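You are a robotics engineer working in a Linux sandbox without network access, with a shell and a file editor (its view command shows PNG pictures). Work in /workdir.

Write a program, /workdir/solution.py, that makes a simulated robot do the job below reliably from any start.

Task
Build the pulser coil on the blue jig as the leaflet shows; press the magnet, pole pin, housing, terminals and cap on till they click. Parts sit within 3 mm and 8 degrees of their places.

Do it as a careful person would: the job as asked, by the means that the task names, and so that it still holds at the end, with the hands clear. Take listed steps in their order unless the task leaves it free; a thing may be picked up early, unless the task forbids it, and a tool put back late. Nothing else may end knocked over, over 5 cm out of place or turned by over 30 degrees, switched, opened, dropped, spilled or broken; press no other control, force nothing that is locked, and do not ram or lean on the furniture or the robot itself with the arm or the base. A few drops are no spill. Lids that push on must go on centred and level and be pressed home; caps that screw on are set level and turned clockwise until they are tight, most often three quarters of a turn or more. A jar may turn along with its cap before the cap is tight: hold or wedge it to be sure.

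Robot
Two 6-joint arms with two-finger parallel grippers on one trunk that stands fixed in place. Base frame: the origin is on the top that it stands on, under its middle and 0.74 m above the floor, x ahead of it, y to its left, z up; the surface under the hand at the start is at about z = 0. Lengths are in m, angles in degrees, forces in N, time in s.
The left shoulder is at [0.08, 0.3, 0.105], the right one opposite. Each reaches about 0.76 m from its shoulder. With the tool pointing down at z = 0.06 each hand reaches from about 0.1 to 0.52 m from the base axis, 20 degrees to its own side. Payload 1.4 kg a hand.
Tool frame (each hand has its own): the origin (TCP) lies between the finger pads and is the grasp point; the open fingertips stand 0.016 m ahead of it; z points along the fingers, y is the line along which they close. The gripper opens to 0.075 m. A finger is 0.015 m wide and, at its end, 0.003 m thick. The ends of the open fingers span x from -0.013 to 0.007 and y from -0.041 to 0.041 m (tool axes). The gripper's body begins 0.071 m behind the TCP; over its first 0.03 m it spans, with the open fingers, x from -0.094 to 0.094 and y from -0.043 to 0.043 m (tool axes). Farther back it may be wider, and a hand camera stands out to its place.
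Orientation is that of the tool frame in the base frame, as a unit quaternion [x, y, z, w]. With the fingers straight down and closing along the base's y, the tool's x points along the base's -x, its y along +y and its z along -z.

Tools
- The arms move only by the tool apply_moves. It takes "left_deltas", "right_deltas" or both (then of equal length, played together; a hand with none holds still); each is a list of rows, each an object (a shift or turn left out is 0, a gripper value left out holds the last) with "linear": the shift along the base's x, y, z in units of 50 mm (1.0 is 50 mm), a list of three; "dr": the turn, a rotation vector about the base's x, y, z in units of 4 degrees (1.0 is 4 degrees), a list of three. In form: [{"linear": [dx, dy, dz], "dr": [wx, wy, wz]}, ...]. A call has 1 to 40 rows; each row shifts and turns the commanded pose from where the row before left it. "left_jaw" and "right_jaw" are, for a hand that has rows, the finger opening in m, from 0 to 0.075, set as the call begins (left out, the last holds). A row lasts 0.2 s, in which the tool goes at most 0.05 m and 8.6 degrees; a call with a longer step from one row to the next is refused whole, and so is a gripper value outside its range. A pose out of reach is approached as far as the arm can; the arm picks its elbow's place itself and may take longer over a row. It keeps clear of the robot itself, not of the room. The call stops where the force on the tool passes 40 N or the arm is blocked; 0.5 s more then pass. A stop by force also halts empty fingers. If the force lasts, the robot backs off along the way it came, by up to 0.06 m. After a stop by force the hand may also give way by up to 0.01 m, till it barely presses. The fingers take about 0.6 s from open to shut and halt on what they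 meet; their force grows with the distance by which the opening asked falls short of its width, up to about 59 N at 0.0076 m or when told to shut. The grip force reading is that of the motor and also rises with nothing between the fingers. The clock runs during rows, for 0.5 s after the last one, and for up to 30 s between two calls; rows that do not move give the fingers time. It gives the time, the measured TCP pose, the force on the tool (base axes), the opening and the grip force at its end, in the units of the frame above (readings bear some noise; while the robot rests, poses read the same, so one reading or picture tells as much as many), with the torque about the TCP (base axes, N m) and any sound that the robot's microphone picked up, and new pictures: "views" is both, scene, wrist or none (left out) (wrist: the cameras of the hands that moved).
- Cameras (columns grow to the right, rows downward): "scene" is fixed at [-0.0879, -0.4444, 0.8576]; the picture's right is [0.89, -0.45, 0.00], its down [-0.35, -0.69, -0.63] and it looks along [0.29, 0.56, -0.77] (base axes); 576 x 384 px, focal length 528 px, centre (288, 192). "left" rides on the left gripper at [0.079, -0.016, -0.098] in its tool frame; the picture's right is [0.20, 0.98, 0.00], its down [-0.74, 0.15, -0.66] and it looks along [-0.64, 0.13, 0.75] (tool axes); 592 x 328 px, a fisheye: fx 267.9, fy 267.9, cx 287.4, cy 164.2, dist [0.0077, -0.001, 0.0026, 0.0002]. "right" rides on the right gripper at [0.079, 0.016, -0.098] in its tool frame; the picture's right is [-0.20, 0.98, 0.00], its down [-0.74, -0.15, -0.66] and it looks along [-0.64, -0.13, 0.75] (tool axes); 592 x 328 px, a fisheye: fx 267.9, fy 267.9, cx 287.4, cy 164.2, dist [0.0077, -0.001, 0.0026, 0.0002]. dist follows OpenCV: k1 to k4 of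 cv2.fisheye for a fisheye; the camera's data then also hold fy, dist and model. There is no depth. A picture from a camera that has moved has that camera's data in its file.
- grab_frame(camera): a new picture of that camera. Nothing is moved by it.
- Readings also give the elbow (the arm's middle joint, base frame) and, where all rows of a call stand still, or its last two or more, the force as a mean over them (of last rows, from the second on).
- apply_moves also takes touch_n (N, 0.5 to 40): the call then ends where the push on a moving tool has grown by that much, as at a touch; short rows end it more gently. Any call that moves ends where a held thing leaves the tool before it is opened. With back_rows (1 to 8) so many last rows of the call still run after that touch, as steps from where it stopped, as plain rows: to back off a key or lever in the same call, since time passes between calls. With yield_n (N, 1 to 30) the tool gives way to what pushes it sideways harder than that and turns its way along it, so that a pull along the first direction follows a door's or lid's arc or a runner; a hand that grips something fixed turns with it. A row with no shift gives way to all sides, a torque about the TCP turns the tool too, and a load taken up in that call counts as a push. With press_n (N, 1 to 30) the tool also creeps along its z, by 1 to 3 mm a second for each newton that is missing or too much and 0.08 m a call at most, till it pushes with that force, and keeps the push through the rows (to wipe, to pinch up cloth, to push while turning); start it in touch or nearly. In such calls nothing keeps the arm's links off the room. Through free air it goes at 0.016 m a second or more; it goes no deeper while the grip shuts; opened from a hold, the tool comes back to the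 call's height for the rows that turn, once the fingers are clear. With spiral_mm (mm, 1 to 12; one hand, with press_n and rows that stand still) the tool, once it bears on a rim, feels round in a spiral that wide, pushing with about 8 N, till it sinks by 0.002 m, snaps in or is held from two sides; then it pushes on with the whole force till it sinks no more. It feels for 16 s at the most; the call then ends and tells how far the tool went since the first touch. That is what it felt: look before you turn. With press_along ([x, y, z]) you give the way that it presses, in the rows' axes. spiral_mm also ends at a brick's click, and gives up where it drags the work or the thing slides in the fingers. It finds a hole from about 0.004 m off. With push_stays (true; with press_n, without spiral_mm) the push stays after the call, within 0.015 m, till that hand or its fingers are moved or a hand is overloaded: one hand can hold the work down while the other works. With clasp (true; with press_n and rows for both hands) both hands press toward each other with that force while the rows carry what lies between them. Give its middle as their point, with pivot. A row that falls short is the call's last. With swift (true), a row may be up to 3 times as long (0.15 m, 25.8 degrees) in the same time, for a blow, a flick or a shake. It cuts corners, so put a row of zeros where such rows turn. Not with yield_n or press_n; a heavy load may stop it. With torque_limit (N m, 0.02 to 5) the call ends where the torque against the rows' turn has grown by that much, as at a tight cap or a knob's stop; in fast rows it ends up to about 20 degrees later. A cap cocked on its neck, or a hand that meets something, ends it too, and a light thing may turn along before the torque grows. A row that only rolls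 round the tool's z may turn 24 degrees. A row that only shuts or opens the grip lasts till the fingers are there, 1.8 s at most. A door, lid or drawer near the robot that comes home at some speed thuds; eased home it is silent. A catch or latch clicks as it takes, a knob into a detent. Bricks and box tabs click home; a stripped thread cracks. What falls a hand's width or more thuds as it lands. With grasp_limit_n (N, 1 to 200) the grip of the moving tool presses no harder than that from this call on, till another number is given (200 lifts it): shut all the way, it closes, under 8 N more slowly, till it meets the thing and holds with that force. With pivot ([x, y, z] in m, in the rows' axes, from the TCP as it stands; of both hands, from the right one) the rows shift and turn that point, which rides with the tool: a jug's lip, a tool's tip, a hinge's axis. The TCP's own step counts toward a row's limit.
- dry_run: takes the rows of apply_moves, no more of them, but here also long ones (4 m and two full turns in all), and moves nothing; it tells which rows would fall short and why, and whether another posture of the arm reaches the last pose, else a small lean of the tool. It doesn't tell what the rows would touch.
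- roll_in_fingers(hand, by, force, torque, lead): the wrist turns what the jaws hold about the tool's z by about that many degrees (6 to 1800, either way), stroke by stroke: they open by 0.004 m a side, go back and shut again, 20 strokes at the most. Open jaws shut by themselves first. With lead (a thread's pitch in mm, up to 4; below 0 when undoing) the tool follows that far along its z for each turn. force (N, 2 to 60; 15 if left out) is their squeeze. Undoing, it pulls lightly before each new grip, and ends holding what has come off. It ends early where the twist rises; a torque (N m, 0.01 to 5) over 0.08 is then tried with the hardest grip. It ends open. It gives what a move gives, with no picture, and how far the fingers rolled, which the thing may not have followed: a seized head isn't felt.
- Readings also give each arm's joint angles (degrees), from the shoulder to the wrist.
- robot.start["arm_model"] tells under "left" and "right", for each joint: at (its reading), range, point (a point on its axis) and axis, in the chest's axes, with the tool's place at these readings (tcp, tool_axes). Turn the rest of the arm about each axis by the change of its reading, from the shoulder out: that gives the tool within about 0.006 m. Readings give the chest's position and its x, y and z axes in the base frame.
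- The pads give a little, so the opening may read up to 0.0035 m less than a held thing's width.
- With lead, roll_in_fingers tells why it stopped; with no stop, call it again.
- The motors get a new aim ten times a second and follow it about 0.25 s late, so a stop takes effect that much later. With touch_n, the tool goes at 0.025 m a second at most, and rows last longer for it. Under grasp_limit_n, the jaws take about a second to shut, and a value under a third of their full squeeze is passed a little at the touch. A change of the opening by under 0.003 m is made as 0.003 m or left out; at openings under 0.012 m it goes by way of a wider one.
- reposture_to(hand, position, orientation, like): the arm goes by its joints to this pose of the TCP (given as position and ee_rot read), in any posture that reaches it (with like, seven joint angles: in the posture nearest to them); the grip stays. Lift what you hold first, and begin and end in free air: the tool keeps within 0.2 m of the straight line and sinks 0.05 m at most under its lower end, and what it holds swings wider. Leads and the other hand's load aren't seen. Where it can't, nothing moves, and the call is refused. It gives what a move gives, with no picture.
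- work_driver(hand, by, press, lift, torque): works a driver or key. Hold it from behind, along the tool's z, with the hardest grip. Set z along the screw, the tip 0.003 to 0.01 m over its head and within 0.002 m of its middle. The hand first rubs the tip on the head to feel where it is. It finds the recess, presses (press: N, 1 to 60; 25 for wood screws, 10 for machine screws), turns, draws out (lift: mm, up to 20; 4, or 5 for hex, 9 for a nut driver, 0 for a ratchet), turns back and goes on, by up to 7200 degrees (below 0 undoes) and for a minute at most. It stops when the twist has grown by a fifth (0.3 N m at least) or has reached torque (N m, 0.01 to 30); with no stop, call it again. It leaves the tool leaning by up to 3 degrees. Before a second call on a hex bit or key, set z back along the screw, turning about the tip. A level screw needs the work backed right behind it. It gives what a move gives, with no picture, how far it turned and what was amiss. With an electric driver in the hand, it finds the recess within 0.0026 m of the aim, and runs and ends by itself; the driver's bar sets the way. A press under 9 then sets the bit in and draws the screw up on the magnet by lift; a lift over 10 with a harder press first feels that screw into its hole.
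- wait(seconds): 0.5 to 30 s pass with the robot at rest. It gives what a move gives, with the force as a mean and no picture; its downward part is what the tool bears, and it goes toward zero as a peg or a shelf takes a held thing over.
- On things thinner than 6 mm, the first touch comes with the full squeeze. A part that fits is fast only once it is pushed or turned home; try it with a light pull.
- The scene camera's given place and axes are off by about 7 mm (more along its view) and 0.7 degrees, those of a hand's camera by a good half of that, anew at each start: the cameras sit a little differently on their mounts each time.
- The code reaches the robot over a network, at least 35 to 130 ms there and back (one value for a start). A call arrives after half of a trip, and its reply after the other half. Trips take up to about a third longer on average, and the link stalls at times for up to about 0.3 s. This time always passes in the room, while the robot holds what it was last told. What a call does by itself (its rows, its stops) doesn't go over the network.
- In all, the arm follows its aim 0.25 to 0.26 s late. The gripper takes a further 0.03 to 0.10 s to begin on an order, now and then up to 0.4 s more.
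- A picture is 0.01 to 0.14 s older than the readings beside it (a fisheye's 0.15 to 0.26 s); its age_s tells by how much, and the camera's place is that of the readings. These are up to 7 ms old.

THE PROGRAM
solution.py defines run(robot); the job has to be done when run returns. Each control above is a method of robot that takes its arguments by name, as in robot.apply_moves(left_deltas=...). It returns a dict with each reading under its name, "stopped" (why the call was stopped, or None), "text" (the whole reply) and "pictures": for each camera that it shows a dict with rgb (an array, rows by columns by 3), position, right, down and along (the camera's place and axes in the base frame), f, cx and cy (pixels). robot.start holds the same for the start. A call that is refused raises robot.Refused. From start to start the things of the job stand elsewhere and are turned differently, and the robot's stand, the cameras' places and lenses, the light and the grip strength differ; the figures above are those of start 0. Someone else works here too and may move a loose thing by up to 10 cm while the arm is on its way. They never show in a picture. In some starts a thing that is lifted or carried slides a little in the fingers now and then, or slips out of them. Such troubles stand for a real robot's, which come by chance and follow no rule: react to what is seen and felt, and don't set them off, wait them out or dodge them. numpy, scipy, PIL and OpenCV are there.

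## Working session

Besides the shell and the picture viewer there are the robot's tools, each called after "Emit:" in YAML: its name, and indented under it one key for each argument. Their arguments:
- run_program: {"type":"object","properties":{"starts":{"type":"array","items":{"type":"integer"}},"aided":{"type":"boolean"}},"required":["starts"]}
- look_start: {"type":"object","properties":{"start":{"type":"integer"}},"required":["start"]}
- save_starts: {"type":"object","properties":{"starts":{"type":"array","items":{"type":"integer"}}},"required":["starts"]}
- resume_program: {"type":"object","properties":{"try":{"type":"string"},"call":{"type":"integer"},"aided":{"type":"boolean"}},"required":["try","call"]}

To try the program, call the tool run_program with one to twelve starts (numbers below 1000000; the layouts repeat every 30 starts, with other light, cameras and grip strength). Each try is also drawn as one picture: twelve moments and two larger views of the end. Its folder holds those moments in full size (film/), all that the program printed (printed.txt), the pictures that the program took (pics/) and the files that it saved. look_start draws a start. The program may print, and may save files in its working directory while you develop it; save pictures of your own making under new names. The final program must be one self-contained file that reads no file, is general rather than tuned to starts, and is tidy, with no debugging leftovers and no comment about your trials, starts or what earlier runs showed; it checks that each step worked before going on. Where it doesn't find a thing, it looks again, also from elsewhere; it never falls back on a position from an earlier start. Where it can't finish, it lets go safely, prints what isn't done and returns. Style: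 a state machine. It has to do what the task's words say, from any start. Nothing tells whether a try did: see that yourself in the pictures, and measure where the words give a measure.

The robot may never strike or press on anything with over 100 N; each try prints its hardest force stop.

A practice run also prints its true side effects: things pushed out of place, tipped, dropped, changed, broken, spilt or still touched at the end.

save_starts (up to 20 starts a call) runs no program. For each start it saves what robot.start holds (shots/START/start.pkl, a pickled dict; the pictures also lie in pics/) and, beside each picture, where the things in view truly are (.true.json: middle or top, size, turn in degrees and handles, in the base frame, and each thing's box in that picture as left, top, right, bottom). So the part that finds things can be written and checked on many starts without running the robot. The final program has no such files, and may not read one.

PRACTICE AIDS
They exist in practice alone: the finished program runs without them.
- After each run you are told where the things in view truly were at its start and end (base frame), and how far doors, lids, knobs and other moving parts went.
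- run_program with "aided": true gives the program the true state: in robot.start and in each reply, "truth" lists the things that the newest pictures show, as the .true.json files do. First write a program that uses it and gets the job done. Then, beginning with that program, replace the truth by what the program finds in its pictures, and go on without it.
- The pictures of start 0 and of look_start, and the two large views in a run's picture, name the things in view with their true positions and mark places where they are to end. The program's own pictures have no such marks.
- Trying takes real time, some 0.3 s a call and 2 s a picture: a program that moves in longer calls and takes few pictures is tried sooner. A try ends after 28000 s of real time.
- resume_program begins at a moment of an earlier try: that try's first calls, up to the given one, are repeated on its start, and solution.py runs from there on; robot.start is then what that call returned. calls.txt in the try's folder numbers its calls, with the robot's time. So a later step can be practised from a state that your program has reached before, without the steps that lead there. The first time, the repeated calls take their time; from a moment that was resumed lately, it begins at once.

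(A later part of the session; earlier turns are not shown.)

Emit:
run_program:
  starts: [91,94,104,105,107,109,110,115,118,119]
  aided: true

```text
start 91: the program ran to its end; ended at 1035 s after 801 calls; force stops 0; side effects: none; picture: runs/019_start91/film.png
truly, at the start (base frame, m): coil bracket middle [0.392, -0.068, 0.006], turned 28.0 degrees; wound bobbin middle [0.425, -0.141, 0.007], turned 24.0 degrees; round magnet middle [0.355, -0.006, 0.005], turned -88.0 degrees; pole pin middle [0.085, 0.052, 0.013], turned -124.0 degrees; coil housing middle [0.27, -0.379, 0.023], turned 85.0 degrees; green terminal middle [0.306, -0.008, 0.013], turned -82.0 degrees; green terminal middle [0.219, 0.011, 0.013], turned -177.0 degrees; red pole cap middle [0.348, 0.102, 0.015], turned -72.0 degrees; yellow plug middle [0.351, 0.288, 0.007], turned -90.0 degrees; white plug middle [0.351, 0.352, 0.007], turned -90.0 degrees; yellow plug middle [0.351, 0.232, 0.007], turned -90.0 degrees; short parts board middle [0.318, -0.294, 0.009], turned -76.0 degrees; white plug middle [0.351, 0.408, 0.007], turned -90.0 degrees; yellow lead middle [0.235, 0.26, 0.003]; green plug middle [0.351, 0.47, 0.006], turned -90.0 degrees; white lead middle [0.235, 0.38, 0.003]
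truly, at the end (base frame, m): coil bracket middle [0.29, -0.09, 0.022], turned 90.0 degrees; wound bobbin middle [0.29, -0.09, 0.043], turned -6.0 degrees; round magnet middle [0.29, -0.09, 0.028], turned -87.0 degrees; pole pin middle [0.29, -0.09, 0.046], turned -174.0 degrees; coil housing middle [0.275, -0.378, 0.023], turned 86.0 degrees; green terminal middle [0.306, -0.008, 0.013], turned -82.0 degrees; green terminal middle [0.219, 0.011, 0.013], turned -177.0 degrees; red pole cap middle [0.348, 0.102, 0.015], turned -72.0 degrees; short parts board middle [0.319, -0.285, 0.009], turned -81.0 degrees; white lead middle [0.235, 0.38, 0.003]; white plug middle [0.351, 0.352, 0.007], turned -90.0 degrees; yellow plug middle [0.351, 0.288, 0.007], turned -90.0 degrees; white plug middle [0.351, 0.408, 0.007], turned -90.0 degrees; yellow lead middle [0.235, 0.26, 0.003]; green plug middle [0.351, 0.47, 0.006], turned -90.0 degrees; long parts board middle [0.317, 0.105, 0.005], turned -77.0 degrees
housing: the fingers don't get hold of it
housing: the fingers don't get hold of it
housing: it isn't in sight
housing: it isn't in sight
housing: it isn't in sight
housing: it isn't in sight
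housing: it isn't in sight
, line 746, in call
    reply = getattr(self.robot, control)(**arguments)
  File "solution.py", line 2027, in f
    if self.n > 800 or time.time() - self.t0 > 2100: raise RuntimeError('dev cap')
                                                     ^^^^^^^^^^^^^^^^^^^^^^^^^^^^^
RuntimeError: dev cap

start 94: the program ran to its end; ended at 823 s after 589 calls; force stops 0; side effects: none; picture: runs/019_start94/film.png
truly, at the start (base frame, m): coil bracket middle [0.376, 0.203, 0.012], turned 65.0 degrees; wound bobbin middle [0.194, -0.068, 0.007], turned -65.0 degrees; pole pin middle [0.406, 0.007, 0.013], turned 57.0 degrees; coil housing middle [0.421, -0.19, 0.015], turned 107.0 degrees; green terminal middle [0.356, -0.049, 0.013], turned 94.0 degrees; green terminal middle [0.389, -0.261, 0.013], turned 8.0 degrees; red pole cap middle [0.403, -0.035, 0.006], turned -99.0 degrees; yellow plug middle [0.351, 0.282, 0.007], turned -90.0 degrees; yellow plug middle [0.351, 0.338, 0.007], turned -90.0 degrees; white plug middle [0.351, 0.402, 0.007], turned -90.0 degrees; short parts board middle [0.29, -0.21, 0.009], turned -90.0 degrees; yellow lead middle [0.235, 0.31, 0.003]; white plug middle [0.351, 0.458, 0.007], turned -90.0 degrees; white lead middle [0.235, 0.43, 0.003]; long parts board middle [0.267, 0.113, 0.005], turned -83.0 degrees; green plug middle [0.351, 0.52, 0.006], turned -90.0 degrees
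truly, at the end (base frame, m): coil bracket middle [0.29, -0.04, 0.022], turned 90.0 degrees; wound bobbin middle [0.29, -0.04, 0.043], turned -81.0 degrees; round magnet middle [0.29, -0.04, 0.028], turned -15.0 degrees; pole pin middle [0.29, -0.04, 0.046], turned 56.0 degrees; coil housing middle [0.29, -0.04, 0.038], turned 89.0 degrees; green terminal middle [0.29, -0.055, 0.059], turned 138.0 degrees; red pole cap middle [0.29, -0.04, 0.06], turned -69.0 degrees; yellow plug middle [0.351, 0.338, 0.007], turned -90.0 degrees; yellow lead middle [0.235, 0.31, 0.003]; yellow plug middle [0.351, 0.282, 0.007], turned -90.0 degrees; white plug middle [0.351, 0.402, 0.007], turned -90.0 degrees; white lead middle [0.235, 0.43, 0.003]; white plug middle [0.351, 0.458, 0.007], turned -90.0 degrees; short parts board middle [0.29, -0.21, 0.009], turned -90.0 degrees; green plug middle [0.351, 0.52, 0.006], turned -90.0 degrees; long parts board middle [0.267, 0.113, 0.005], turned -83.0 degrees
magnet: it isn't in sight
The coil is built.

start 104: the program ran to its end; ended at 1133 s after 801 calls; force stops 0; side effects: none; picture: runs/019_start104/film.png
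truly, at the start (base frame, m): coil bracket middle [0.387, -0.137, 0.006], turned -124.0 degrees; wound bobbin middle [0.177, 0.064, 0.007], turned -155.0 degrees; round magnet middle [0.421, 0.029, 0.005], turned 94.0 degrees; pole pin middle [0.351, 0.172, 0.022], turned -131.0 degrees; coil housing middle [0.408, 0.079, 0.015], turned -21.0 degrees; green terminal middle [0.368, 0.068, 0.005], turned 103.0 degrees; green terminal middle [0.37, 0.086, 0.005], turned 131.0 degrees; red pole cap middle [0.216, -0.118, 0.015], turned 140.0 degrees; yellow plug middle [0.401, 0.332, 0.007], turned -90.0 degrees; yellow plug middle [0.401, 0.388, 0.007], turned -90.0 degrees; yellow lead middle [0.285, 0.36, 0.003]; long parts board middle [0.327, 0.173, 0.005], turned -86.0 degrees; white plug middle [0.401, 0.452, 0.007], turned -90.0 degrees; white plug middle [0.401, 0.508, 0.007], turned -90.0 degrees; white lead middle [0.285, 0.48, 0.003]; green plug middle [0.401, 0.57, 0.006], turned -90.0 degrees
truly, at the end (base frame, m): coil bracket middle [0.34, 0.01, 0.022], turned -90.0 degrees; pole pin middle [0.34, 0.01, 0.046], turned 173.0 degrees; coil housing middle [0.34, 0.01, 0.038], turned 90.0 degrees; green terminal middle [0.34, -0.006, 0.059], turned 21.0 degrees; green terminal middle [0.34, 0.025, 0.059], turned -149.0 degrees; red pole cap middle [0.216, -0.118, 0.015], turned 140.0 degrees; short parts board middle [0.229, -0.088, 0.009], turned -69.0 degrees; yellow lead middle [0.285, 0.36, 0.003]; yellow plug middle [0.401, 0.332, 0.007], turned -90.0 degrees; yellow plug middle [0.401, 0.388, 0.007], turned -90.0 degrees; white lead middle [0.285, 0.48, 0.003]; white plug middle [0.401, 0.452, 0.007], turned -90.0 degrees; long parts board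 middle [0.327, 0.173, 0.005], turned -86.0 degrees; white plug middle [0.401, 0.508, 0.007], turned -90.0 degrees; green plug middle [0.401, 0.57, 0.006], turned -90.0 degrees; coil leaflet middle [0.597, 0.031, 0.133], turned -89.0 degrees
magnet: the fingers don't get down beside it
pole pin: it doesn't click
terminal: the fingers don't get down beside it
, line 746, in call
    reply = getattr(self.robot, control)(**arguments)
  File "solution.py", line 2027, in f
    if self.n > 800 or time.time() - self.t0 > 2100: raise RuntimeError('dev cap')
                                                     ^^^^^^^^^^^^^^^^^^^^^^^^^^^^^
RuntimeError: dev cap

start 105: the program ran to its end; ended at 836 s after 623 calls; force stops 0; side effects: none; picture: runs/019_start105/film.png
truly, at the start (base frame, m): coil bracket middle [0.302, 0.242, 0.015], turned -167.0 degrees; wound bobbin middle [0.062, -0.064, 0.007], turned 172.0 degrees; round magnet middle [0.049, 0.088, 0.005], turned -138.0 degrees; pole pin middle [0.085, 0.136, 0.013], turned 128.0 degrees; coil housing middle [0.354, 0.096, 0.02], turned 131.0 degrees; green terminal middle [0.381, -0.036, 0.013], turned 22.0 degrees; green terminal middle [0.363, -0.133, 0.013], turned 36.0 degrees; red pole cap middle [0.298, 0.092, 0.006], turned 165.0 degrees; yellow plug middle [0.301, 0.332, 0.007], turned -90.0 degrees; yellow plug middle [0.301, 0.388, 0.007], turned -90.0 degrees; white plug middle [0.301, 0.452, 0.007], turned -90.0 degrees; long parts board middle [0.25, 0.18, 0.005], turned -90.0 degrees; short parts board middle [0.24, -0.16, 0.009], turned -90.0 degrees; yellow lead middle [0.185, 0.36, 0.003]; white plug middle [0.301, 0.508, 0.007], turned -90.0 degrees; white lead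 middle [0.185, 0.48, 0.003]
truly, at the end (base frame, m): coil bracket middle [0.24, 0.01, 0.022], turned 90.0 degrees; coil housing middle [0.24, 0.01, 0.038], turned 90.0 degrees; green terminal middle [0.24, -0.006, 0.059], turned 21.0 degrees; green terminal middle [0.241, 0.025, 0.059], turned 48.0 degrees; red pole cap middle [0.24, 0.01, 0.06], turned 134.0 degrees; yellow plug middle [0.301, 0.332, 0.007], turned -90.0 degrees; yellow plug middle [0.301, 0.388, 0.007], turned -90.0 degrees; yellow lead middle [0.185, 0.36, 0.003]; white plug middle [0.301, 0.452, 0.007], turned -90.0 degrees; white lead middle [0.185, 0.48, 0.003]; white plug middle [0.301, 0.508, 0.007], turned -90.0 degrees; long parts board middle [0.25, 0.18, 0.005], turned -90.0 degrees; short parts board middle [0.24, -0.16, 0.009], turned -90.0 degrees; green plug middle [0.301, 0.57, 0.006], turned -90.0 degrees; wiring chart middle [0.54, 0.6, 0.18], turned -90.0 degrees; coil leaflet middle [0.51, 0.007, 0.133], turned -91.0 degrees
bobbin: it isn't in sight
The coil is built.

start 107: the program ran to its end; ended at 977 s after 581 calls; force stops 0; side effects: none; picture: runs/019_start107/film.png
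truly, at the start (base frame, m): coil bracket middle [0.166, 0.108, 0.006], turned 116.0 degrees; wound bobbin middle [0.368, 0.29, 0.007], turned 105.0 degrees; round magnet middle [0.178, 0.021, 0.005], turned 75.0 degrees; pole pin middle [0.421, 0.237, 0.005], turned -47.0 degrees; coil housing middle [0.405, -0.288, 0.015], turned 137.0 degrees; green terminal middle [0.311, 0.09, 0.022], turned -80.0 degrees; green terminal middle [0.242, -0.188, 0.013], turned 162.0 degrees; red pole cap middle [0.244, 0.033, 0.006], turned 137.0 degrees; yellow plug middle [0.401, 0.332, 0.007], turned -90.0 degrees; yellow plug middle [0.401, 0.388, 0.007], turned -90.0 degrees; yellow lead middle [0.285, 0.36, 0.003]; short parts board middle [0.34, -0.16, 0.009], turned -90.0 degrees; white plug middle [0.401, 0.452, 0.007], turned -90.0 degrees; long parts board middle [0.331, 0.151, 0.005], turned -93.0 degrees; white plug middle [0.401, 0.508, 0.007], turned -90.0 degrees; white lead middle [0.285, 0.48, 0.003]
truly, at the end (base frame, m): coil bracket middle [0.34, 0.01, 0.022], turned 90.0 degrees; wound bobbin middle [0.368, 0.29, 0.007], turned 105.0 degrees; round magnet middle [0.34, 0.01, 0.028], turned 43.0 degrees; pole pin middle [0.414, 0.24, 0.005], turned -20.0 degrees; coil housing middle [0.405, -0.288, 0.015], turned 137.0 degrees; green terminal middle [0.311, 0.09, 0.022], turned -80.0 degrees; green terminal middle [0.242, -0.188, 0.013], turned 162.0 degrees; red pole cap middle [0.244, 0.033, 0.006], turned 137.0 degrees; yellow lead middle [0.285, 0.36, 0.003]; white lead middle [0.285, 0.48, 0.003]; yellow plug middle [0.401, 0.332, 0.007], turned -90.0 degrees; yellow plug middle [0.401, 0.388, 0.007], turned -90.0 degrees; short parts board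 middle [0.34, -0.16, 0.009], turned -90.0 degrees; long parts board middle [0.331, 0.151, 0.005], turned -93.0 degrees; coil leaflet middle [0.583, -0.037, 0.133], turned -90.0 degrees; wiring chart middle [0.64, 0.6, 0.18], turned -90.0 degrees
pole pin: the fingers don't get hold of it
pole pin: the fingers don't get hold of it
pole pin: the fingers don't get hold of it
pole pin: the fingers don't get hold of it
pole pin: the fingers don't get hold of it
pole pin: the fingers don't get hold of it
pole pin: the fingers don't get hold of it
pole pin: the fingers don't get hold of it
pole pin: the fingers don't get hold of it
pole pin: the fingers don't get hold of it
pole pin: the fingers don't get hold of it
pole pin: the fingers don't get hold of it
pole pin: the fingers don't get hold of it
Not done: pole pin, bobbin, housing, terminal, terminal, cap

start 109: the program ran to its end; ended at 675 s after 459 calls; force stops 0; side effects: none; picture: runs/019_start109/film.png
truly, at the start (base frame, m): coil bracket middle [0.275, 0.156, 0.015], turned -82.0 degrees; wound bobbin middle [0.151, -0.083, 0.007], turned -66.0 degrees; round magnet middle [0.427, -0.014, 0.005], turned -26.0 degrees; pole pin middle [0.271, -0.045, 0.013], turned -53.0 degrees; coil housing middle [0.416, -0.075, 0.015], turned -121.0 degrees; green terminal middle [0.348, 0.007, 0.013], turned 40.0 degrees; green terminal middle [0.27, -0.112, 0.013], turned 7.0 degrees; red pole cap middle [0.34, -0.027, 0.013], turned 13.0 degrees; yellow plug middle [0.401, 0.288, 0.007], turned -90.0 degrees; white plug middle [0.401, 0.352, 0.007], turned -90.0 degrees; yellow plug middle [0.401, 0.232, 0.007], turned -90.0 degrees; short parts board middle [0.34, -0.26, 0.009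], turned -90.0 degrees; white plug middle [0.401, 0.408, 0.007], turned -90.0 degrees; yellow lead middle [0.285, 0.26, 0.003]; white lead middle [0.285, 0.38, 0.003]; green plug middle [0.401, 0.47, 0.006], turned -90.0 degrees
truly, at the end (base frame, m): coil bracket middle [0.34, -0.09, 0.022], turned -90.0 degrees; coil housing middle [0.34, -0.09, 0.038], turned -90.0 degrees; green terminal middle [0.34, -0.105, 0.059], turned 85.0 degrees; green terminal middle [0.34, -0.074, 0.059], turned 25.0 degrees; red pole cap middle [0.34, -0.09, 0.06], turned 14.0 degrees; yellow lead middle [0.285, 0.26, 0.003]; yellow plug middle [0.401, 0.288, 0.007], turned -90.0 degrees; short parts board middle [0.34, -0.26, 0.009], turned -90.0 degrees; long parts board middle [0.364, 0.12, 0.005], turned -97.0 degrees; coil leaflet middle [0.603, -0.057, 0.133], turned -92.0 degrees
The coil is built.

start 110: the program ran to its end; ended at 1033 s after 725 calls; force stops 0; side effects: none; picture: runs/019_start110/film.png
truly, at the start (base frame, m): coil bracket middle [0.263, 0.206, 0.012], turned -19.0 degrees; wound bobbin middle [0.385, -0.097, 0.007], turned -157.0 degrees; round magnet middle [0.415, 0.02, 0.005], turned -86.0 degrees; pole pin middle [0.18, 0.049, 0.013], turned 39.0 degrees; coil housing middle [0.452, -0.244, 0.015], turned -12.0 degrees; green terminal middle [0.288, 0.044, 0.005], turned -90.0 degrees; green terminal middle [0.203, -0.225, 0.022], turned -91.0 degrees; red pole cap middle [0.473, -0.005, 0.006], turned -160.0 degrees; yellow plug middle [0.401, 0.332, 0.007], turned -90.0 degrees; long parts board middle [0.379, 0.216, 0.005], turned -79.0 degrees; yellow plug middle [0.401, 0.388, 0.007], turned -90.0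 degrees; yellow lead middle [0.285, 0.36, 0.003]; white plug middle [0.401, 0.452, 0.007], turned -90.0 degrees; short parts board middle [0.251, -0.167, 0.009], turned -92.0 degrees; white plug middle [0.401, 0.508, 0.007], turned -90.0 degrees; white lead middle [0.285, 0.48, 0.003]
truly, at the end (base frame, m): coil bracket middle [0.34, 0.01, 0.022], turned -90.0 degrees; pole pin middle [0.34, 0.01, 0.046], turned 55.0 degrees; coil housing middle [0.34, 0.01, 0.038], turned -91.0 degrees; green terminal middle [0.34, -0.005, 0.059], turned 142.0 degrees; green terminal middle [0.341, 0.026, 0.059], turned 13.0 degrees; red pole cap middle [0.34, 0.01, 0.06], turned -116.0 degrees; yellow lead middle [0.285, 0.36, 0.003]; yellow plug middle [0.401, 0.332, 0.007], turned -90.0 degrees; yellow plug middle [0.401, 0.388, 0.007], turned -90.0 degrees; white lead middle [0.285, 0.48, 0.003]; white plug middle [0.401, 0.452, 0.007], turned -90.0 degrees; long parts board middle [0.379, 0.216, 0.005], turned -79.0 degrees; short parts board middle [0.251, -0.167, 0.009], turned -92.0 degrees; white plug middle [0.401, 0.508, 0.007], turned -90.0 degrees; green plug middle [0.401, 0.57, 0.006], turned -90.0 degrees; wiring chart middle [0.64, 0.6, 0.18], turned -90.0 degrees
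housing: it doesn't go into its seat
housing: it isn't where it was
terminal: it doesn't click with this end down
terminal: the right arm was stopped
The coil is built.

start 115: the program ran to its end; ended at 1033 s after 801 calls; force stops 0; side effects: none; picture: runs/019_start115/film.png
truly, at the start (base frame, m): coil bracket middle [0.341, 0.065, 0.006], turned 23.0 degrees; wound bobbin middle [0.25, 0.292, 0.007], turned 82.0 degrees; round magnet middle [0.155, 0.051, 0.005], turned -116.0 degrees; pole pin middle [0.207, -0.06, 0.005], turned 86.0 degrees; coil housing middle [0.319, 0.146, 0.024], turned -144.0 degrees; green terminal middle [0.127, -0.185, 0.013], turned 81.0 degrees; green terminal middle [0.352, -0.115, 0.013], turned -44.0 degrees; red pole cap middle [0.171, 0.087, 0.006], turned -136.0 degrees; yellow plug middle [0.301, 0.332, 0.007], turned -90.0 degrees; yellow plug middle [0.301, 0.388, 0.007], turned -90.0 degrees; white plug middle [0.301, 0.452, 0.007], turned -90.0 degrees; long parts board middle [0.25, 0.18, 0.005], turned -90.0 degrees; short parts board middle [0.24, -0.16, 0.009], turned -90.0 degrees; yellow lead middle [0.185, 0.36, 0.003]; white plug middle [0.301, 0.508, 0.007], turned -90.0 degrees; white lead middle [0.185, 0.48, 0.003]
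truly, at the end (base frame, m): coil bracket middle [0.24, 0.01, 0.022], turned 90.0 degrees; pole pin middle [0.24, 0.01, 0.046], turned 2.0 degrees; coil housing middle [0.24, 0.01, 0.038], turned -90.0 degrees; green terminal middle [0.24, 0.026, 0.059], turned 139.0 degrees; green terminal middle [0.24, -0.005, 0.059], turned -14.0 degrees; red pole cap middle [0.028, 0.071, 0.007], turned -113.0 degrees; short parts board middle [0.24, -0.16, 0.009], turned -90.0 degrees; long parts board middle [0.25, 0.18, 0.005], turned -90.0 degrees; yellow lead middle [0.185, 0.36, 0.003]; yellow plug middle [0.301, 0.332, 0.007], turned -90.0 degrees; yellow plug middle [0.301, 0.388, 0.007], turned -90.0 degrees; coil leaflet middle [0.515, 0.015, 0.133], turned -89.0 degrees; white lead middle [0.185, 0.48, 0.003]
pole pin: no hand can get a close look at it
cap: the left arm was stopped
cap: it isn't in sight
, line 746, in call
    reply = getattr(self.robot, control)(**arguments)
  File "solution.py", line 2027, in f
    if self.n > 800 or time.time() - self.t0 > 2100: raise RuntimeError('dev cap')
                                                     ^^^^^^^^^^^^^^^^^^^^^^^^^^^^^
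RuntimeError: dev cap

start 118: the program ran to its end; ended at 908 s after 524 calls; force stops 0; side effects: pc pole is still touched; coil board a is still touched; picture: runs/019_start118/film.png
truly, at the start (base frame, m): coil bracket middle [0.295, 0.084, 0.015], turned -91.0 degrees; wound bobbin middle [0.222, 0.092, 0.016], turned -8.0 degrees; round magnet middle [0.319, 0.243, 0.005], turned 35.0 degrees; pole pin middle [0.413, 0.04, 0.005], turned 73.0 degrees; coil housing middle [0.419, -0.214, 0.015], turned 89.0 degrees; green terminal middle [0.385, -0.323, 0.013], turned 157.0 degrees; green terminal middle [0.359, -0.122, 0.013], turned 47.0 degrees; red pole cap middle [0.29, -0.309, 0.006], turned 129.0 degrees; yellow plug middle [0.351, 0.282, 0.007], turned -90.0 degrees; yellow plug middle [0.351, 0.338, 0.007], turned -90.0 degrees; white plug middle [0.351, 0.402, 0.007], turned -90.0 degrees; short parts board middle [0.29, -0.21, 0.009], turned -90.0 degrees; yellow lead middle [0.235, 0.31, 0.003]; white plug middle [0.351, 0.458, 0.007], turned -90.0 degrees; long parts board middle [0.299, 0.118, 0.005], turned -97.0 degrees; white lead middle [0.235, 0.43, 0.003]
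truly, at the end (base frame, m): coil bracket middle [0.29, -0.04, 0.022], turned -90.0 degrees; wound bobbin middle [0.222, 0.092, 0.016], turned -8.0 degrees; round magnet middle [0.29, -0.04, 0.028], turned 18.0 degrees; pole pin middle [0.414, 0.041, 0.005], turned -50.0 degrees; coil housing middle [0.419, -0.214, 0.015], turned 89.0 degrees; green terminal middle [0.359, -0.122, 0.013], turned 47.0 degrees; long parts board middle [0.299, 0.118, 0.005], turned -97.0 degrees; yellow lead middle [0.235, 0.31, 0.003]; yellow plug middle [0.351, 0.338, 0.007], turned -90.0 degrees; white plug middle [0.351, 0.402, 0.007], turned -90.0 degrees; white lead middle [0.235, 0.43, 0.003]; yellow plug middle [0.351, 0.282, 0.007], turned -90.0 degrees; white plug middle [0.351, 0.458, 0.007], turned -90.0 degrees; coil leaflet middle [0.574, -0.028, 0.133], turned -91.0 degrees; green plug middle [0.351, 0.52, 0.006], turned -90.0 degrees; short parts board middle [0.29, -0.21, 0.009], turned -90.0 degrees
pole pin: the fingers don't get hold of it
pole pin: the fingers don't get hold of it
pole pin: the fingers don't get hold of it
pole pin: the fingers don't get hold of it
pole pin: the fingers don't get hold of it
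pole pin: the fingers don't get hold of it
pole pin: the fingers don't get hold of it
pole pin: the fingers don't get hold of it
pole pin: the fingers don't get hold of it
pole pin: the fingers don't get hold of it
pole pin: the fingers don't get hold of it
pole pin: the right hand can't reach [0.4 0.  0.1]
pole pin: the right hand can't reach [0.4 0.  0.1]
Not done: pole pin, bobbin, housing, terminal, terminal, cap

start 119: the program ran to its end; ended at 864 s after 591 calls; force stops 0; side effects: none; picture: runs/019_start119/film.png
truly, at the start (base frame, m): coil bracket middle [0.241, -0.012, 0.006], turned 91.0 degrees; wound bobbin middle [0.531, 0.266, 0.007], turned -115.0 degrees; round magnet middle [0.482, 0.013, 0.005], turned 142.0 degrees; pole pin middle [0.383, 0.069, 0.005], turned -94.0 degrees; coil housing middle [0.195, -0.126, 0.015], turned 19.0 degrees; green terminal middle [0.478, 0.058, 0.013], turned 46.0 degrees; green terminal middle [0.196, 0.05, 0.013], turned -46.0 degrees; red pole cap middle [0.463, -0.093, 0.006], turned 2.0 degrees; yellow plug middle [0.401, 0.332, 0.007], turned -90.0 degrees; yellow plug middle [0.401, 0.388, 0.007], turned -90.0 degrees; long parts board middle [0.35, 0.18, 0.005], turned -90.0 degrees; yellow lead middle [0.285, 0.36, 0.003]; short parts board middle [0.34, -0.16, 0.009], turned -90.0 degrees; white plug middle [0.401, 0.452, 0.007], turned -90.0 degrees; white plug middle [0.401, 0.508, 0.007], turned -90.0 degrees; white lead middle [0.285, 0.48, 0.003]
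truly, at the end (base frame, m): coil bracket middle [0.34, 0.01, 0.022], turned 90.0 degrees; pole pin middle [0.34, 0.01, 0.046], turned 173.0 degrees; coil housing middle [0.34, 0.01, 0.038], turned 90.0 degrees; green terminal middle [0.34, -0.005, 0.059], turned 32.0 degrees; green terminal middle [0.34, 0.026, 0.059], turned -76.0 degrees; red pole cap middle [0.34, 0.01, 0.06], turned 94.0 degrees; yellow lead middle [0.285, 0.36, 0.003]; yellow plug middle [0.401, 0.332, 0.007], turned -90.0 degrees; yellow plug middle [0.401, 0.388, 0.007], turned -90.0 degrees; white lead middle [0.285, 0.48, 0.003]; white plug middle [0.401, 0.452, 0.007], turned -90.0 degrees; long parts board middle [0.35, 0.18, 0.005], turned -90.0 degrees; short parts board middle [0.34, -0.16, 0.009], turned -90.0 degrees; wiring chart middle [0.64, 0.6, 0.18], turned -90.0 degrees
The coil is built.
```

```bash
cd /workdir; for s in 91 94 104 105 107 109 110 115 118 119; do echo "== $s"; dev/s 019_start$s; done
```

```text
== 91
0:FIND_JIG bracket 0:CALIBRATE bracket 28:SURVEY 66:I bracket 72:G 90:C 96:N 108:P 113:I magnet 119:G 139:C 146:N 152:P 160:TAMP magnet 168:P 173:I pole pin 183:G 202:C 210:N 233:P 238:N 250:P 255:N 259:P 265:I bobbin 271:G 291:C 299:N 308:P 313:I housing 319:G 335! the fingers don't get hold of it 336:I housing 342:G 360! the fingers don't get hold of it 361:I housing 370:I housing 370! it isn't in sight 370:SURVEY 410:I housing 461:I housing 470:I housing 470! it isn't in sight 470:SURVEY 510:I housing 519:I housing 570:I housing 570! it isn't in sight 570:SURVEY 608:I housing 617:I housing 617! it isn't in sight 617:SURVEY 657:I housing 708:I housing 759:I housing 768:I housing 768! it isn't in sight 768:SURVEY 
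== 94
0:FIND_JIG bracket 0:CALIBRATE bracket 28:SURVEY 66:I bracket 74:G 92:C 97:N 104:P 109:I magnet 127:I magnet 127! it isn't in sight 128:SURVEY 166:I magnet 204:G 227:C 236:N 243:P 248:I pole pin 254:G 276:C 284:N 298:P 304:I bobbin 310:G 333:C 341:N 352:P 357:I housing 363:G 381:C 388:N 407:P 414:I terminal 420:G 439:C 448:N 453:P 459:I terminal 465:G 488:C 496:N 534:P 540:I cap 546:G 567:C 576:N 582:P 587:FINISH 
== 104
0:FIND_JIG bracket 0:CALIBRATE bracket 28:SURVEY 66:I bracket 72:G 89:C 96:N 102:P 107:I magnet 115:G 134! the fingers don't get down beside it 135:I magnet 141:G 164:C 173:N 183:P 188:I pole pin 194:G 216:C 224:N 249:P 254:N 275:P 280:N 296:P 301:N 333:P 338:N 342:P 347:N 360:P 365! it doesn't click 367:D 374:I pole pin 383:G 408:C 417:N 423:P 429:I bobbin 435:G 460:C 469:N 480:P 485:I housing 491:G 511:D 520:I housing 528:G 542:C 549:N 559:P 565:I terminal 571:G 589:D 596:I terminal 602:G 623:C 633:N 639:P 645:I terminal 651:G 663! the fingers don't get down beside it 664:I terminal 672:G 691:D 699:I terminal 710:G 731:C 739:N 780:P 786:I cap 792:G 
== 105
0:FIND_JIG bracket 0:CALIBRATE bracket 28:SURVEY 66:I bracket 74:G 91:C 97:N 105:P 110:I magnet 124:G 146:C 154:N 184:P 189:I pole pin 195:G 229:C 238:N 244:P 250:I bobbin 272:I bobbin 272! it isn't in sight 273:SURVEY 313:I bobbin 341:G 363:C 370:N 380:P 385:I housing 391:G 409:C 416:N 451:P 457:I terminal 465:G 485:C 494:N 514:P 520:I terminal 526:G 544:C 551:N 563:P 569:I cap 577:G 598:C 607:N 616:P 621:FINISH 
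== 107
0:FIND_JIG bracket 0:CALIBRATE bracket 28:SURVEY 66:I bracket 72:G 90:C 97:N 103:P 108:I magnet 116:G 138:C 147:N 153:P 158:I pole pin 166:G 185! the fingers don't get hold of it 186:I pole pin 192:G 210! the fingers don't get hold of it 211:I pole pin 220:G 240! the fingers don't get hold of it 241:I pole pin 250:G 268! the fingers don't get hold of it 269:I pole pin 278:G 297! the fingers don't get hold of it 298:I pole pin 307:G 328! the fingers don't get hold of it 329:I pole pin 338:G 356! the fingers don't get hold of it 357:I pole pin 366:G 388! the fingers don't get hold of it 389:SURVEY 427:I pole pin 438:G 459! the fingers don't get hold of it 460:I pole pin 469:G 485! the fingers don't get hold of it 486:I pole pin 495:G 517! the fingers don't get hold of it 518:I pole pin 527:G 546! the fingers don't get hold of it 547:I pole pin 556:G 579! the fingers don't get hold of it 579:FINISH pole pin 
== 109
0:FIND_JIG bracket 0:CALIBRATE bracket 28:SURVEY 66:I bracket 74:G 90:C 97:N 103:P 108:I magnet 116:G 139:C 146:N 152:P 157:I pole pin 163:G 181:C 188:N 194:P 200:I bobbin 208:G 232:C 239:N 248:P 253:I housing 259:G 276:C 283:N 295:P 302:I terminal 308:G 330:C 337:N 343:P 349:I terminal 357:G 382:C 389:N 407:P 413:I cap 419:G 439:C 447:N 452:P 457:FINISH 
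== 110
0:FIND_JIG bracket 0:CALIBRATE bracket 28:SURVEY 66:I bracket 74:G 88:C 95:N 100:P 105:I magnet 111:G 133:C 140:N 148:P 153:I pole pin 161:G 186:C 195:N 205:P 211:I bobbin 219:G 241:C 249:N 256:P 261:I housing 267:G 285:C 290:N 385! it doesn't go into its seat 387:D 395:I housing 404:G 411! it isn't where it was 411:I housing 422:I housing 433:G 451:C 458:N 466:P 473:I terminal 483:G 507:C 516:N 521:P 527:I terminal 535:G 558:D 565:I terminal 571:G 590:C 599:N 605:P 610! it doesn't click with this end down 612:D 619:I terminal 628:G 645:C 654:N 663:P 665! the right arm was stopped 669:I cap 675:G 696:C 705:N 718:P 723:FINISH 
== 115
0:FIND_JIG bracket 0:CALIBRATE bracket 28:SURVEY 66:I bracket 74:G 92:C 99:N 104:P 109:I magnet 117:G 142:C 151:N 158:P 163:I pole pin 171:I pole pin 221:I pole pin 229:I pole pin 291! no hand can get a close look at it 291:I pole pin 297:G 327:D 336:I pole pin 345:G 371:C 379:N 393:P 399:I bobbin 405:G 428:C 435:N 444:P 449:I housing 455:G 473:C 480:N 517:P 524:I terminal 531:G 560:C 567:N 573:P 579:I terminal 585:G 607:C 616:N 634:P 640:I cap 646:G 668:C 670! the left arm was stopped 674:I cap 682:I cap 682! it isn't in sight 682:SURVEY 722:I cap 768:G 
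== 118
0:FIND_JIG bracket 0:CALIBRATE bracket 28:SURVEY 66:I bracket 74:G 88:C 93:N 102:P 107:I magnet 113:G 133:C 141:N 151:P 156:I pole pin 162:G 183! the fingers don't get hold of it 184:I pole pin 190:G 208! the fingers don't get hold of it 209:I pole pin 220:G 237! the fingers don't get hold of it 238:I pole pin 247:G 268! the fingers don't get hold of it 269:I pole pin 280:G 299! the fingers don't get hold of it 300:I pole pin 309:G 330! the fingers don't get hold of it 331:I pole pin 342:G 358! the fingers don't get hold of it 359:I pole pin 368:G 389! the fingers don't get hold of it 390:SURVEY 428:I pole pin 439:G 458! the fingers don't get hold of it 459:I pole pin 468:G 492! the fingers don't get hold of it 493:I pole pin 504:G 524! the fingers don't get hold of it 524! the right hand can't reach [0.4 0. 0.1] 524! the right hand can't reach [0.4 0. 0.1] 524:FINISH pole pin 
== 119
0:FIND_JIG bracket 0:CALIBRATE bracket 28:SURVEY 66:I bracket 72:G 89:C 96:N 102:P 107:I magnet 113:G 136:C 143:N 155:P 160:I pole pin 166:G 186:D 196:I pole pin 202:G 231:D 240:I pole pin 249:G 272:C 280:N 286:P 292:I bobbin 298:G 321:C 330:N 341:P 346:I housing 354:G 372:C 378:N 401:P 408:I terminal 414:G 437:C 445:N 481:P 487:I terminal 493:G 513:C 522:N 529:P 535:I cap 543:G 565:C 573:N 584:P 589:FINISH 
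```

```bash
cd /workdir && dev/q 019_start107 158 300; echo; dev/q 019_start118 156 270; dev/q 019_start118 490 530
```

```text
[158] bracket ok 0.54 at [-0.1 0.3 21.9] t0.2 true [0 -0 22] 0
[158] magnet ok 0.61 at [-0.8 0 27.8] t0.0 true [0 -0 28] 0
[158] == INSPECT pole pin
[166] lead pole pin 0.13 [89 224 5] t100 h84
[166] == GRASP pole pin
[168] plan left at [440.9 218.9 5.2] t100 lean 10 heading -96 17 cost 7.25 risk 1.77 spot [189.8 -51.8 16.8] 10
[171] pole pin ok 0.47 at [89.9 223.9 5.2] t99.9 true [81 227 5] 100
[176] pole pin ok 0.30 at [90 224.1 5.2] t99.9 true [81 227 5] 100
[178] floor True tips [3.6 1.9] [-0.5 -0.2 3.3] 7.50
[185] !!! setback the fingers don't get hold of it
[185] == RECOVER pole pin
[186] == INSPECT pole pin
[192] lead pole pin 0.13 [89 225 5] t100 h85
[192] == GRASP pole pin
[194] plan left at [441.5 220.4 5.2] t100 lean -10 heading 85 17 cost 8.60 risk 1.48 spot [189.8 -51.8 17.6] -20
[197] pole pin ok 0.77 at [88.4 225.5 5.2] t99.9 true [81 228 5] 100
[203] pole pin ok 0.77 at [88.6 225.2 5.2] t99.9 true [81 228 5] 100
[206] floor True tips [-0.5 2.4] [-0.4 0.1 6.2] 8.50
[210] !!! setback the fingers don't get hold of it
[210] == RECOVER pole pin
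[211] == INSPECT pole pin
[220] lead pole pin 0.12 [89 224 5] t100 h86
[220] == GRASP pole pin
[222] plan left at [441.3 219.5 5.2] t100 lean 10 heading -94 17 cost 9.29 risk 1.99 spot [189.8 -51.8 16.8] 10
[225] pole pin ok 0.43 at [89.6 224.4 5.2] t100.0 true [81 228 5] 100
[230] pole pin NO 0.30 at [89.6 224.4 5.2] t100.0 true [81 228 5] 100
[232] floor True tips [2.7 1] [-0.1 0.6 3.4] 7.10
[240] !!! setback the fingers don't get hold of it
[240] == RECOVER pole pin
[241] == INSPECT pole pin
[250] lead pole pin 0.10 [90 225 5] t100 h85
[250] == GRASP pole pin
[252] plan left at [442.1 220.1 5.2] t100 lean -20 heading 85 17 cost 10.32 risk 0.41 spot [189.8 -51.8 17.6] -30
[255] pole pin ok 0.83 at [89 224.4 5.2] t99.9 true [81 228 5] 100
[261] pole pin ok 0.60 at [89.3 224.4 5.2] t99.9 true [81 228 5] 100
[265] floor True tips [-0 5.1] [0.6 -1.2 4.3] 8.50
[268] !!! setback the fingers don't get hold of it
[268] == RECOVER pole pin
[269] == INSPECT pole pin
[278] lead pole pin 0.11 [90 225 5] t100 h85
[278] == GRASP pole pin
[280] plan left at [442.3 220.3 5.2] t100 lean 10 heading -95 17 cost 11.80 risk 2.46 spot [189.8 -51.8 16.8] 10
[283] pole pin ok 0.36 at [90 224.9 5.2] t100.0 true [81 228 5] 99
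[289] pole pin ok 0.43 at [88.5 224.9 5.2] t100.1 true [81 228 5] 99
[291] floor True tips [2.5 0.8] [-1.6 0.3 2.6] 7.20
[297] !!! setback the fingers don't get hold of it
[297] == RECOVER pole pin
[298] == INSPECT pole pin

[156] bracket ok 0.57 at [-0.9 -0 21.9] t0.2 true [0 0 22] 0
[156] magnet ok 0.62 at [-0.8 0.3 27.9] t0.0 true [0 0 28] 0
[156] == INSPECT pole pin
[162] lead pole pin 0.12 [128 77 5] t100 h-11
[162] == GRASP pole pin
[164] plan left at [421.2 26.3 5.2] t100 lean -10 heading -11 17 cost 6.44 risk 0.42 spot [196 -1 17.6] -20
[167] pole pin ok 0.67 at [129.4 79.3 5.3] t100.0 true [123 80 5] 100
[172] pole pin ok 0.57 at [129.3 78.9 5.3] t100.0 true [123 80 5] 100
[175] floor True tips [3 5.9] [0.7 -0.4 4.7] 7.40
[183] !!! setback the fingers don't get hold of it
[183] == RECOVER pole pin
[184] == INSPECT pole pin
[190] lead pole pin 0.10 [125 83 5] t100 h-16
[190] == GRASP pole pin
[194] plan right at [419.1 31.6 5.2] t100 lean 10 heading -196 17 cost 7.00 risk 0.27 spot [196 -9 20.2] 20
[197] pole pin ok 0.50 at [123.4 82.2 5.2] t99.8 true [122 85 5] 100
[202] pole pin ok 0.40 at [123.5 82.1 5.3] t99.8 true [122 85 5] 99
[208] !!! setback the fingers don't get hold of it
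[208] == RECOVER pole pin
[209] == INSPECT pole pin
[220] lead pole pin 0.11 [126 81 5] t100 h-13
[220] == GRASP pole pin
[222] plan left at [419.6 29.6 5.2] t100 lean -10 heading -13 17 cost 8.31 risk 0.45 spot [196 -1 17.6] -20
[225] pole pin ok 0.65 at [125.1 80.9 5.2] t100.0 true [122 83 5] 100
[231] pole pin ok 0.62 at [125 81 5.2] t99.9 true [122 83 5] 100
[234] floor True tips [1.1 4] [0 0.3 4.5] 7.30
[237] !!! setback the fingers don't get hold of it
[237] == RECOVER pole pin
[238] == INSPECT pole pin
[247] lead pole pin 0.11 [125 81 5] t100 h-15
[247] == GRASP pole pin
[251] plan right at [418.4 30.3 5.2] t100 lean 10 heading -195 17 cost 9.02 risk 0.31 spot [196 -9 20.2] 20
[254] pole pin ok 0.44 at [123.8 80.9 5.2] t99.8 true [122 83 5] 100
[259] pole pin ok 0.35 at [124 80.6 5.3] t99.9 true [122 83 5] 100
[262] floor True tips [7.3 5.5] [-0.6 0.3 4.8] 7.20
[268] !!! setback the fingers don't get hold of it
[268] == RECOVER pole pin
[269] == INSPECT pole pin
[492] !!! setback the fingers don't get hold of it
[492] == RECOVER pole pin
[493] == INSPECT pole pin
[504] lead pole pin 0.11 [127 78 5] t100 h-10
[504] == GRASP pole pin
[508] plan right at [420.6 27.4 5.2] t100 lean 30 heading -190 17 cost 16.10 risk 1.50 spot [193.7 -11 20.1] 36
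[511] pole pin ok 0.48 at [127.2 78 5.2] t99.9 true [123 80 5] 100
[517] pole pin ok 0.42 at [127.3 77.6 5.2] t99.8 true [123 81 5] 100
[524] !!! setback the fingers don't get hold of it
[524] == RECOVER pole pin
[524] !!! setback the right hand can't reach [0.4 0 0.1]
[524] == RECOVER pole pin
[524] !!! setback the right hand can't reach [0.4 0 0.1]
[524] == FINISH pole pin
[524] real 1439 s
```

```bash
cd /workdir && cat dev/tr dev/show.py dev/rl.py; dev/tr 019_start107 169 186;  dev/tr 019_start107 203 211; dev/tr 019_start118 172 184; dev/tr 019_start118 517 525
```

```text
#!/usr/bin/env python3
# dev/tr RUN a b : commanded vs measured steps
import sys,pickle,numpy as np
np.set_printoptions(precision=1,suppress=True,linewidth=170)
exec(open('/workdir/dev/rl.py').read()); L=readlog(f'/workdir/runs/{sys.argv[1]}/log.pkl'); a,b=int(sys.argv[2]),int(sys.argv[3]); last={}
for i,(n,k,r) in enumerate(L[:b+1]):
    if n not in('apply_moves','start'): continue
    for h in('left','right'):
        p=np.array(r[h+'_position'])*1e3
        if h+'_deltas' in k and i>=a:
            print(i,h[0],'cmd',np.sum([d['linear'] for d in k[h+'_deltas']],0)*50,len(k[h+'_deltas']),'went',p-last[h],'F',np.array(r[h+'_ft_force']),'w',round(r[h+'_gripper_width']*1e3,1),'t',r['clock'])
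        last[h]=p
import sys, pickle, numpy as np, cv2
run = sys.argv[1]; ns = [int(a) for a in sys.argv[2].split(',')]
half = int(sys.argv[3]) if len(sys.argv) > 3 else 110
exec(open('/workdir/dev/rl.py').read()); log = readlog(f'runs/{run}/log.pkl'); shots = pickle.load(open(sys.argv[4] if len(sys.argv) > 4 else f'runs/{run}/shots.pkl', 'rb'))
size = 500 if len(ns) <= 2 else 380
tiles = []
for n in ns:
    ss = [s for s in shots if s[1] == n]
    pic = list(log[n][2]['pictures'].values())[0]['rgb']
    main = [s for s in ss if s[3] not in ('jig', 'fingers')] or ss
    c = main[0][6].reshape(-1, 2).mean(0) if main and half < 160 else np.array(pic.shape[1::-1]) / 2
    z = size / 2 / half
    M = np.array([[1 / z, 0, c[0] - half], [0, 1 / z, c[1] - half]])
    o = cv2.warpAffine(np.asarray(pic, np.uint8), M, (size, size), flags=cv2.INTER_CUBIC | cv2.WARP_INVERSE_MAP)[..., ::-1].copy()
    for k, s in enumerate(ss):
        col = [(0, 255, 0), (0, 255, 255), (255, 0, 255), (255, 255, 0)][k % 4] if s[4] else (0, 0, 255)
        for p in s[6][:, ::2].reshape(-1, 2):
            q = ((p - c + half) * z).round().astype(int)
            if 0 <= q.min() and q.max() < size: o[q[1], q[0]] = col
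    o = np.ascontiguousarray(o[::-1, ::-1]); cv2.putText(o, str(n), (5, 18), 0, .6, (255, 255, 255), 2); tiles.append(o)
w = min(len(ns), 4)
while len(tiles) % w: tiles.append(0 * tiles[0])
cv2.imwrite('tmp/o.png', np.vstack([np.hstack(tiles[i:i + w]) for i in range(0, len(tiles), w)]))
import pickle
def readlog(path):
    f = open(path, 'rb'); L = pickle.load(f)
    if isinstance(L, list): return L
    L = [L]
    try:
        while True: L.append(pickle.load(f))
    except (EOFError, pickle.UnpicklingError): return L
170 l cmd [ 4.4 -6.2 -7.5] 13 went [ 4.6 -6.5 -9.9] F [-1.   1.1 -0.2] w 32.1 t 251.6
172 l cmd [ 2.4  0.1 -9. ] 4 went [ 2.4 -0.8 -6.9] F [ 0.3 -0.3  1.5] w 16.9 t 253.2
173 l cmd [ 0.  -0.  -2.3] 2 went [ 0.1 -0.3 -2.1] F [ 0.   0.  -0.1] w 16.9 t 254.2
174 l cmd [-0.   0.2 -0.7] 2 went [ 0.   0.2 -0.4] F [-0.2 -0.2  1.1] w 16.9 t 255.1
175 l cmd [ -0.1   0.1 -15.2] 4 went [ -0.1   0.6 -14.9] F [-0.4 -0.6  0. ] w 16.9 t 256.5
177 l cmd [ 0.1 -0.  -2.1] 2 went [ 0.6 -0.1 -1.8] F [0.9 0.8 2.4] w 16.9 t 257.6
178 l cmd [ 0.   0.  -3.6] 2 went [ 0.2 -0.5  0. ] F [-0.5 -0.2  3.3] w 16.9 t 258.6
179 l cmd [0.  0.  8.1] 3 went [-1.1  0.2  0.6] F [-0.8 -0.8  0.1] w 16.9 t 259.8
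180 l cmd [0.3 0.9 0.5] 2 went [0.1 1.  0. ] F [-0.9  1.  -0.5] w 16.9 t 260.8
181 l cmd [0.2 0.  0.5] 2 went [ 0.3  0.  -0.1] F [ 0.1  0.7 -0.8] w 16.9 t 261.9
182 l cmd [-0.   0.   0.5] 2 went [ 0.  -0.4 -0.2] F [ 0.6 -0.2  0.1] w 16.9 t 262.8
183 l cmd [-0.   0.3  0.6] 2 went [0.2 0.2 0.8] F [ 0.8  0.6 -1.3] w 16.9 t 263.8
184 l cmd [0. 0. 0.] 8 went [-0.8  0.4  0.2] F [ 0.9 -0.6  0.1] w 12.9 t 266.2
185 l cmd [0. 0. 0.] 3 went [0.  0.3 0.8] F [-0.9 -0.2 -0.2] w 16.9 t 267.4
186 l cmd [-0.8 -0.  46.6] 8 went [-0.5  0.2 43. ] F [-0.4 -0.1 -0.8] w 16.9 t 269.6
204 l cmd [-1.1 -0.4 -3.7] 2 went [-1.   0.1 -5.3] F [ 0.6 -0.6  0.1] w 16.9 t 315.0
205 l cmd [ 0.   0.  -6.5] 4 went [-0.1 -0.5 -0.8] F [-1.2  0.2  4.4] w 16.9 t 316.3
206 l cmd [ 0.  0. -2.] 2 went [-0.1 -0.5 -0.2] F [-0.4  0.1  6.2] w 17.1 t 317.3
207 l cmd [0.  0.  9.1] 3 went [-0.7  0.3  0.6] F [-0.6 -0.4  0. ] w 16.9 t 318.5
208 l cmd [0.3 0.6 0.7] 2 went [0.7 0.7 0.7] F [-0.2 -0.3  0.2] w 16.9 t 319.5
209 l cmd [0. 0. 0.] 8 went [ 0.2 -0.5  0. ] F [ 0.3  0.1 -0.4] w 12.7 t 321.9
210 l cmd [0. 0. 0.] 3 went [0. 0. 0.] F [0.3 0.2 0.1] w 16.7 t 323.1
211 l cmd [ 0.3 -0.3 47.8] 8 went [-1.4  0.3 43.1] F [-0.1  0.3 -0.6] w 16.7 t 325.3
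173 l cmd [-0.9 -0.1 -4.3] 3 went [-0.9  0.4 -3.5] F [-0.2 -0.4  1.1] w 16.1 t 265.3
174 l cmd [-0.2 -0.4 -1.4] 2 went [ 0.  -0.1  0. ] F [-0.5  1.   1.2] w 16.1 t 266.2
175 l cmd [ 0.   0.  -3.6] 2 went [-0.2 -0.2 -0.1] F [ 0.7 -0.4  4.7] w 16.1 t 267.2
176 l cmd [0. 0. 8.] 3 went [-0.2  1.9  0.4] F [-2.5  1.5  0.2] w 16.1 t 268.4
177 l cmd [-1.7 -1.7  0.4] 2 went [-0.9 -2.2  0.3] F [-1.   0.3 -0.2] w 16.1 t 269.4
178 l cmd [-0.9  0.1  0.1] 2 went [-0.5 -0.3 -0.4] F [ 1.4 -0.1  1. ] w 16.1 t 270.4
179 l cmd [-0.4  0.3  0.4] 2 went [0.  0.1 0.1] F [ 1.  -1.  -0.2] w 16.1 t 271.3
180 l cmd [-0.4  0.3  0.3] 2 went [0. 0. 0.] F [ 0.5 -0.1 -0.4] w 16.1 t 272.3
181 l cmd [-0.4  0.3  0.3] 2 went [-0.4  0.4  0. ] F [ 1.3 -0.9 -0.4] w 16.1 t 273.3
182 l cmd [0. 0. 0.] 8 went [-1.3  0.7  0.1] F [-0.8  0.  -0.7] w 12.5 t 275.7
183 l cmd [0. 0. 0.] 3 went [-0.1 -0.2  0. ] F [ 0.3  0.3 -0.4] w 16.5 t 277.1
184 l cmd [ 1.7  1.4 46.4] 8 went [ 1.3  1.5 42. ] F [ 1.3 -1.4  0.5] w 16.5 t 279.3
518 r cmd [ 0.3 -1.2 -3.6] 2 went [ 0.1 -0.9 -2.3] F [-0.1 -0.4  2.9] w 16.7 t 900.1
519 r cmd [ 0.3 -0.4 -1.8] 2 went [ 0.2 -0.1 -0.1] F [-0.4 -0.9  3.3] w 16.7 t 901.0
520 r cmd [ 0.2 -0.3 -1.9] 2 went [ 0.3  0.  -0.2] F [-2.1 -0.2  3.5] w 16.7 t 902.0
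521 r cmd [-0.1 -0.2 -1.8] 2 went [0.  0.1 0.1] F [-1.6 -1.   3.9] w 16.7 t 903.0
522 r cmd [-0.1 -0.3 -2. ] 2 went [ 0.1  0.1 -0.1] F [-1.6  0.6  3.6] w 16.7 t 904.0
523 r cmd [0.  0.  5.5] 8 went [ 0.8 -0.1 -0.1] F [-1.5  0.3  0.8] w 12.7 t 906.2
524 r cmd [0. 0. 0.] 3 went [0.1 0.  0. ] F [-1.2  1.2  1. ] w 16.7 t 907.5
```

```bash
cd /workdir && python3 dev/show.py 019_start107 171,176,197,203,255,261,283,289 50
```

```text
(no output)
```

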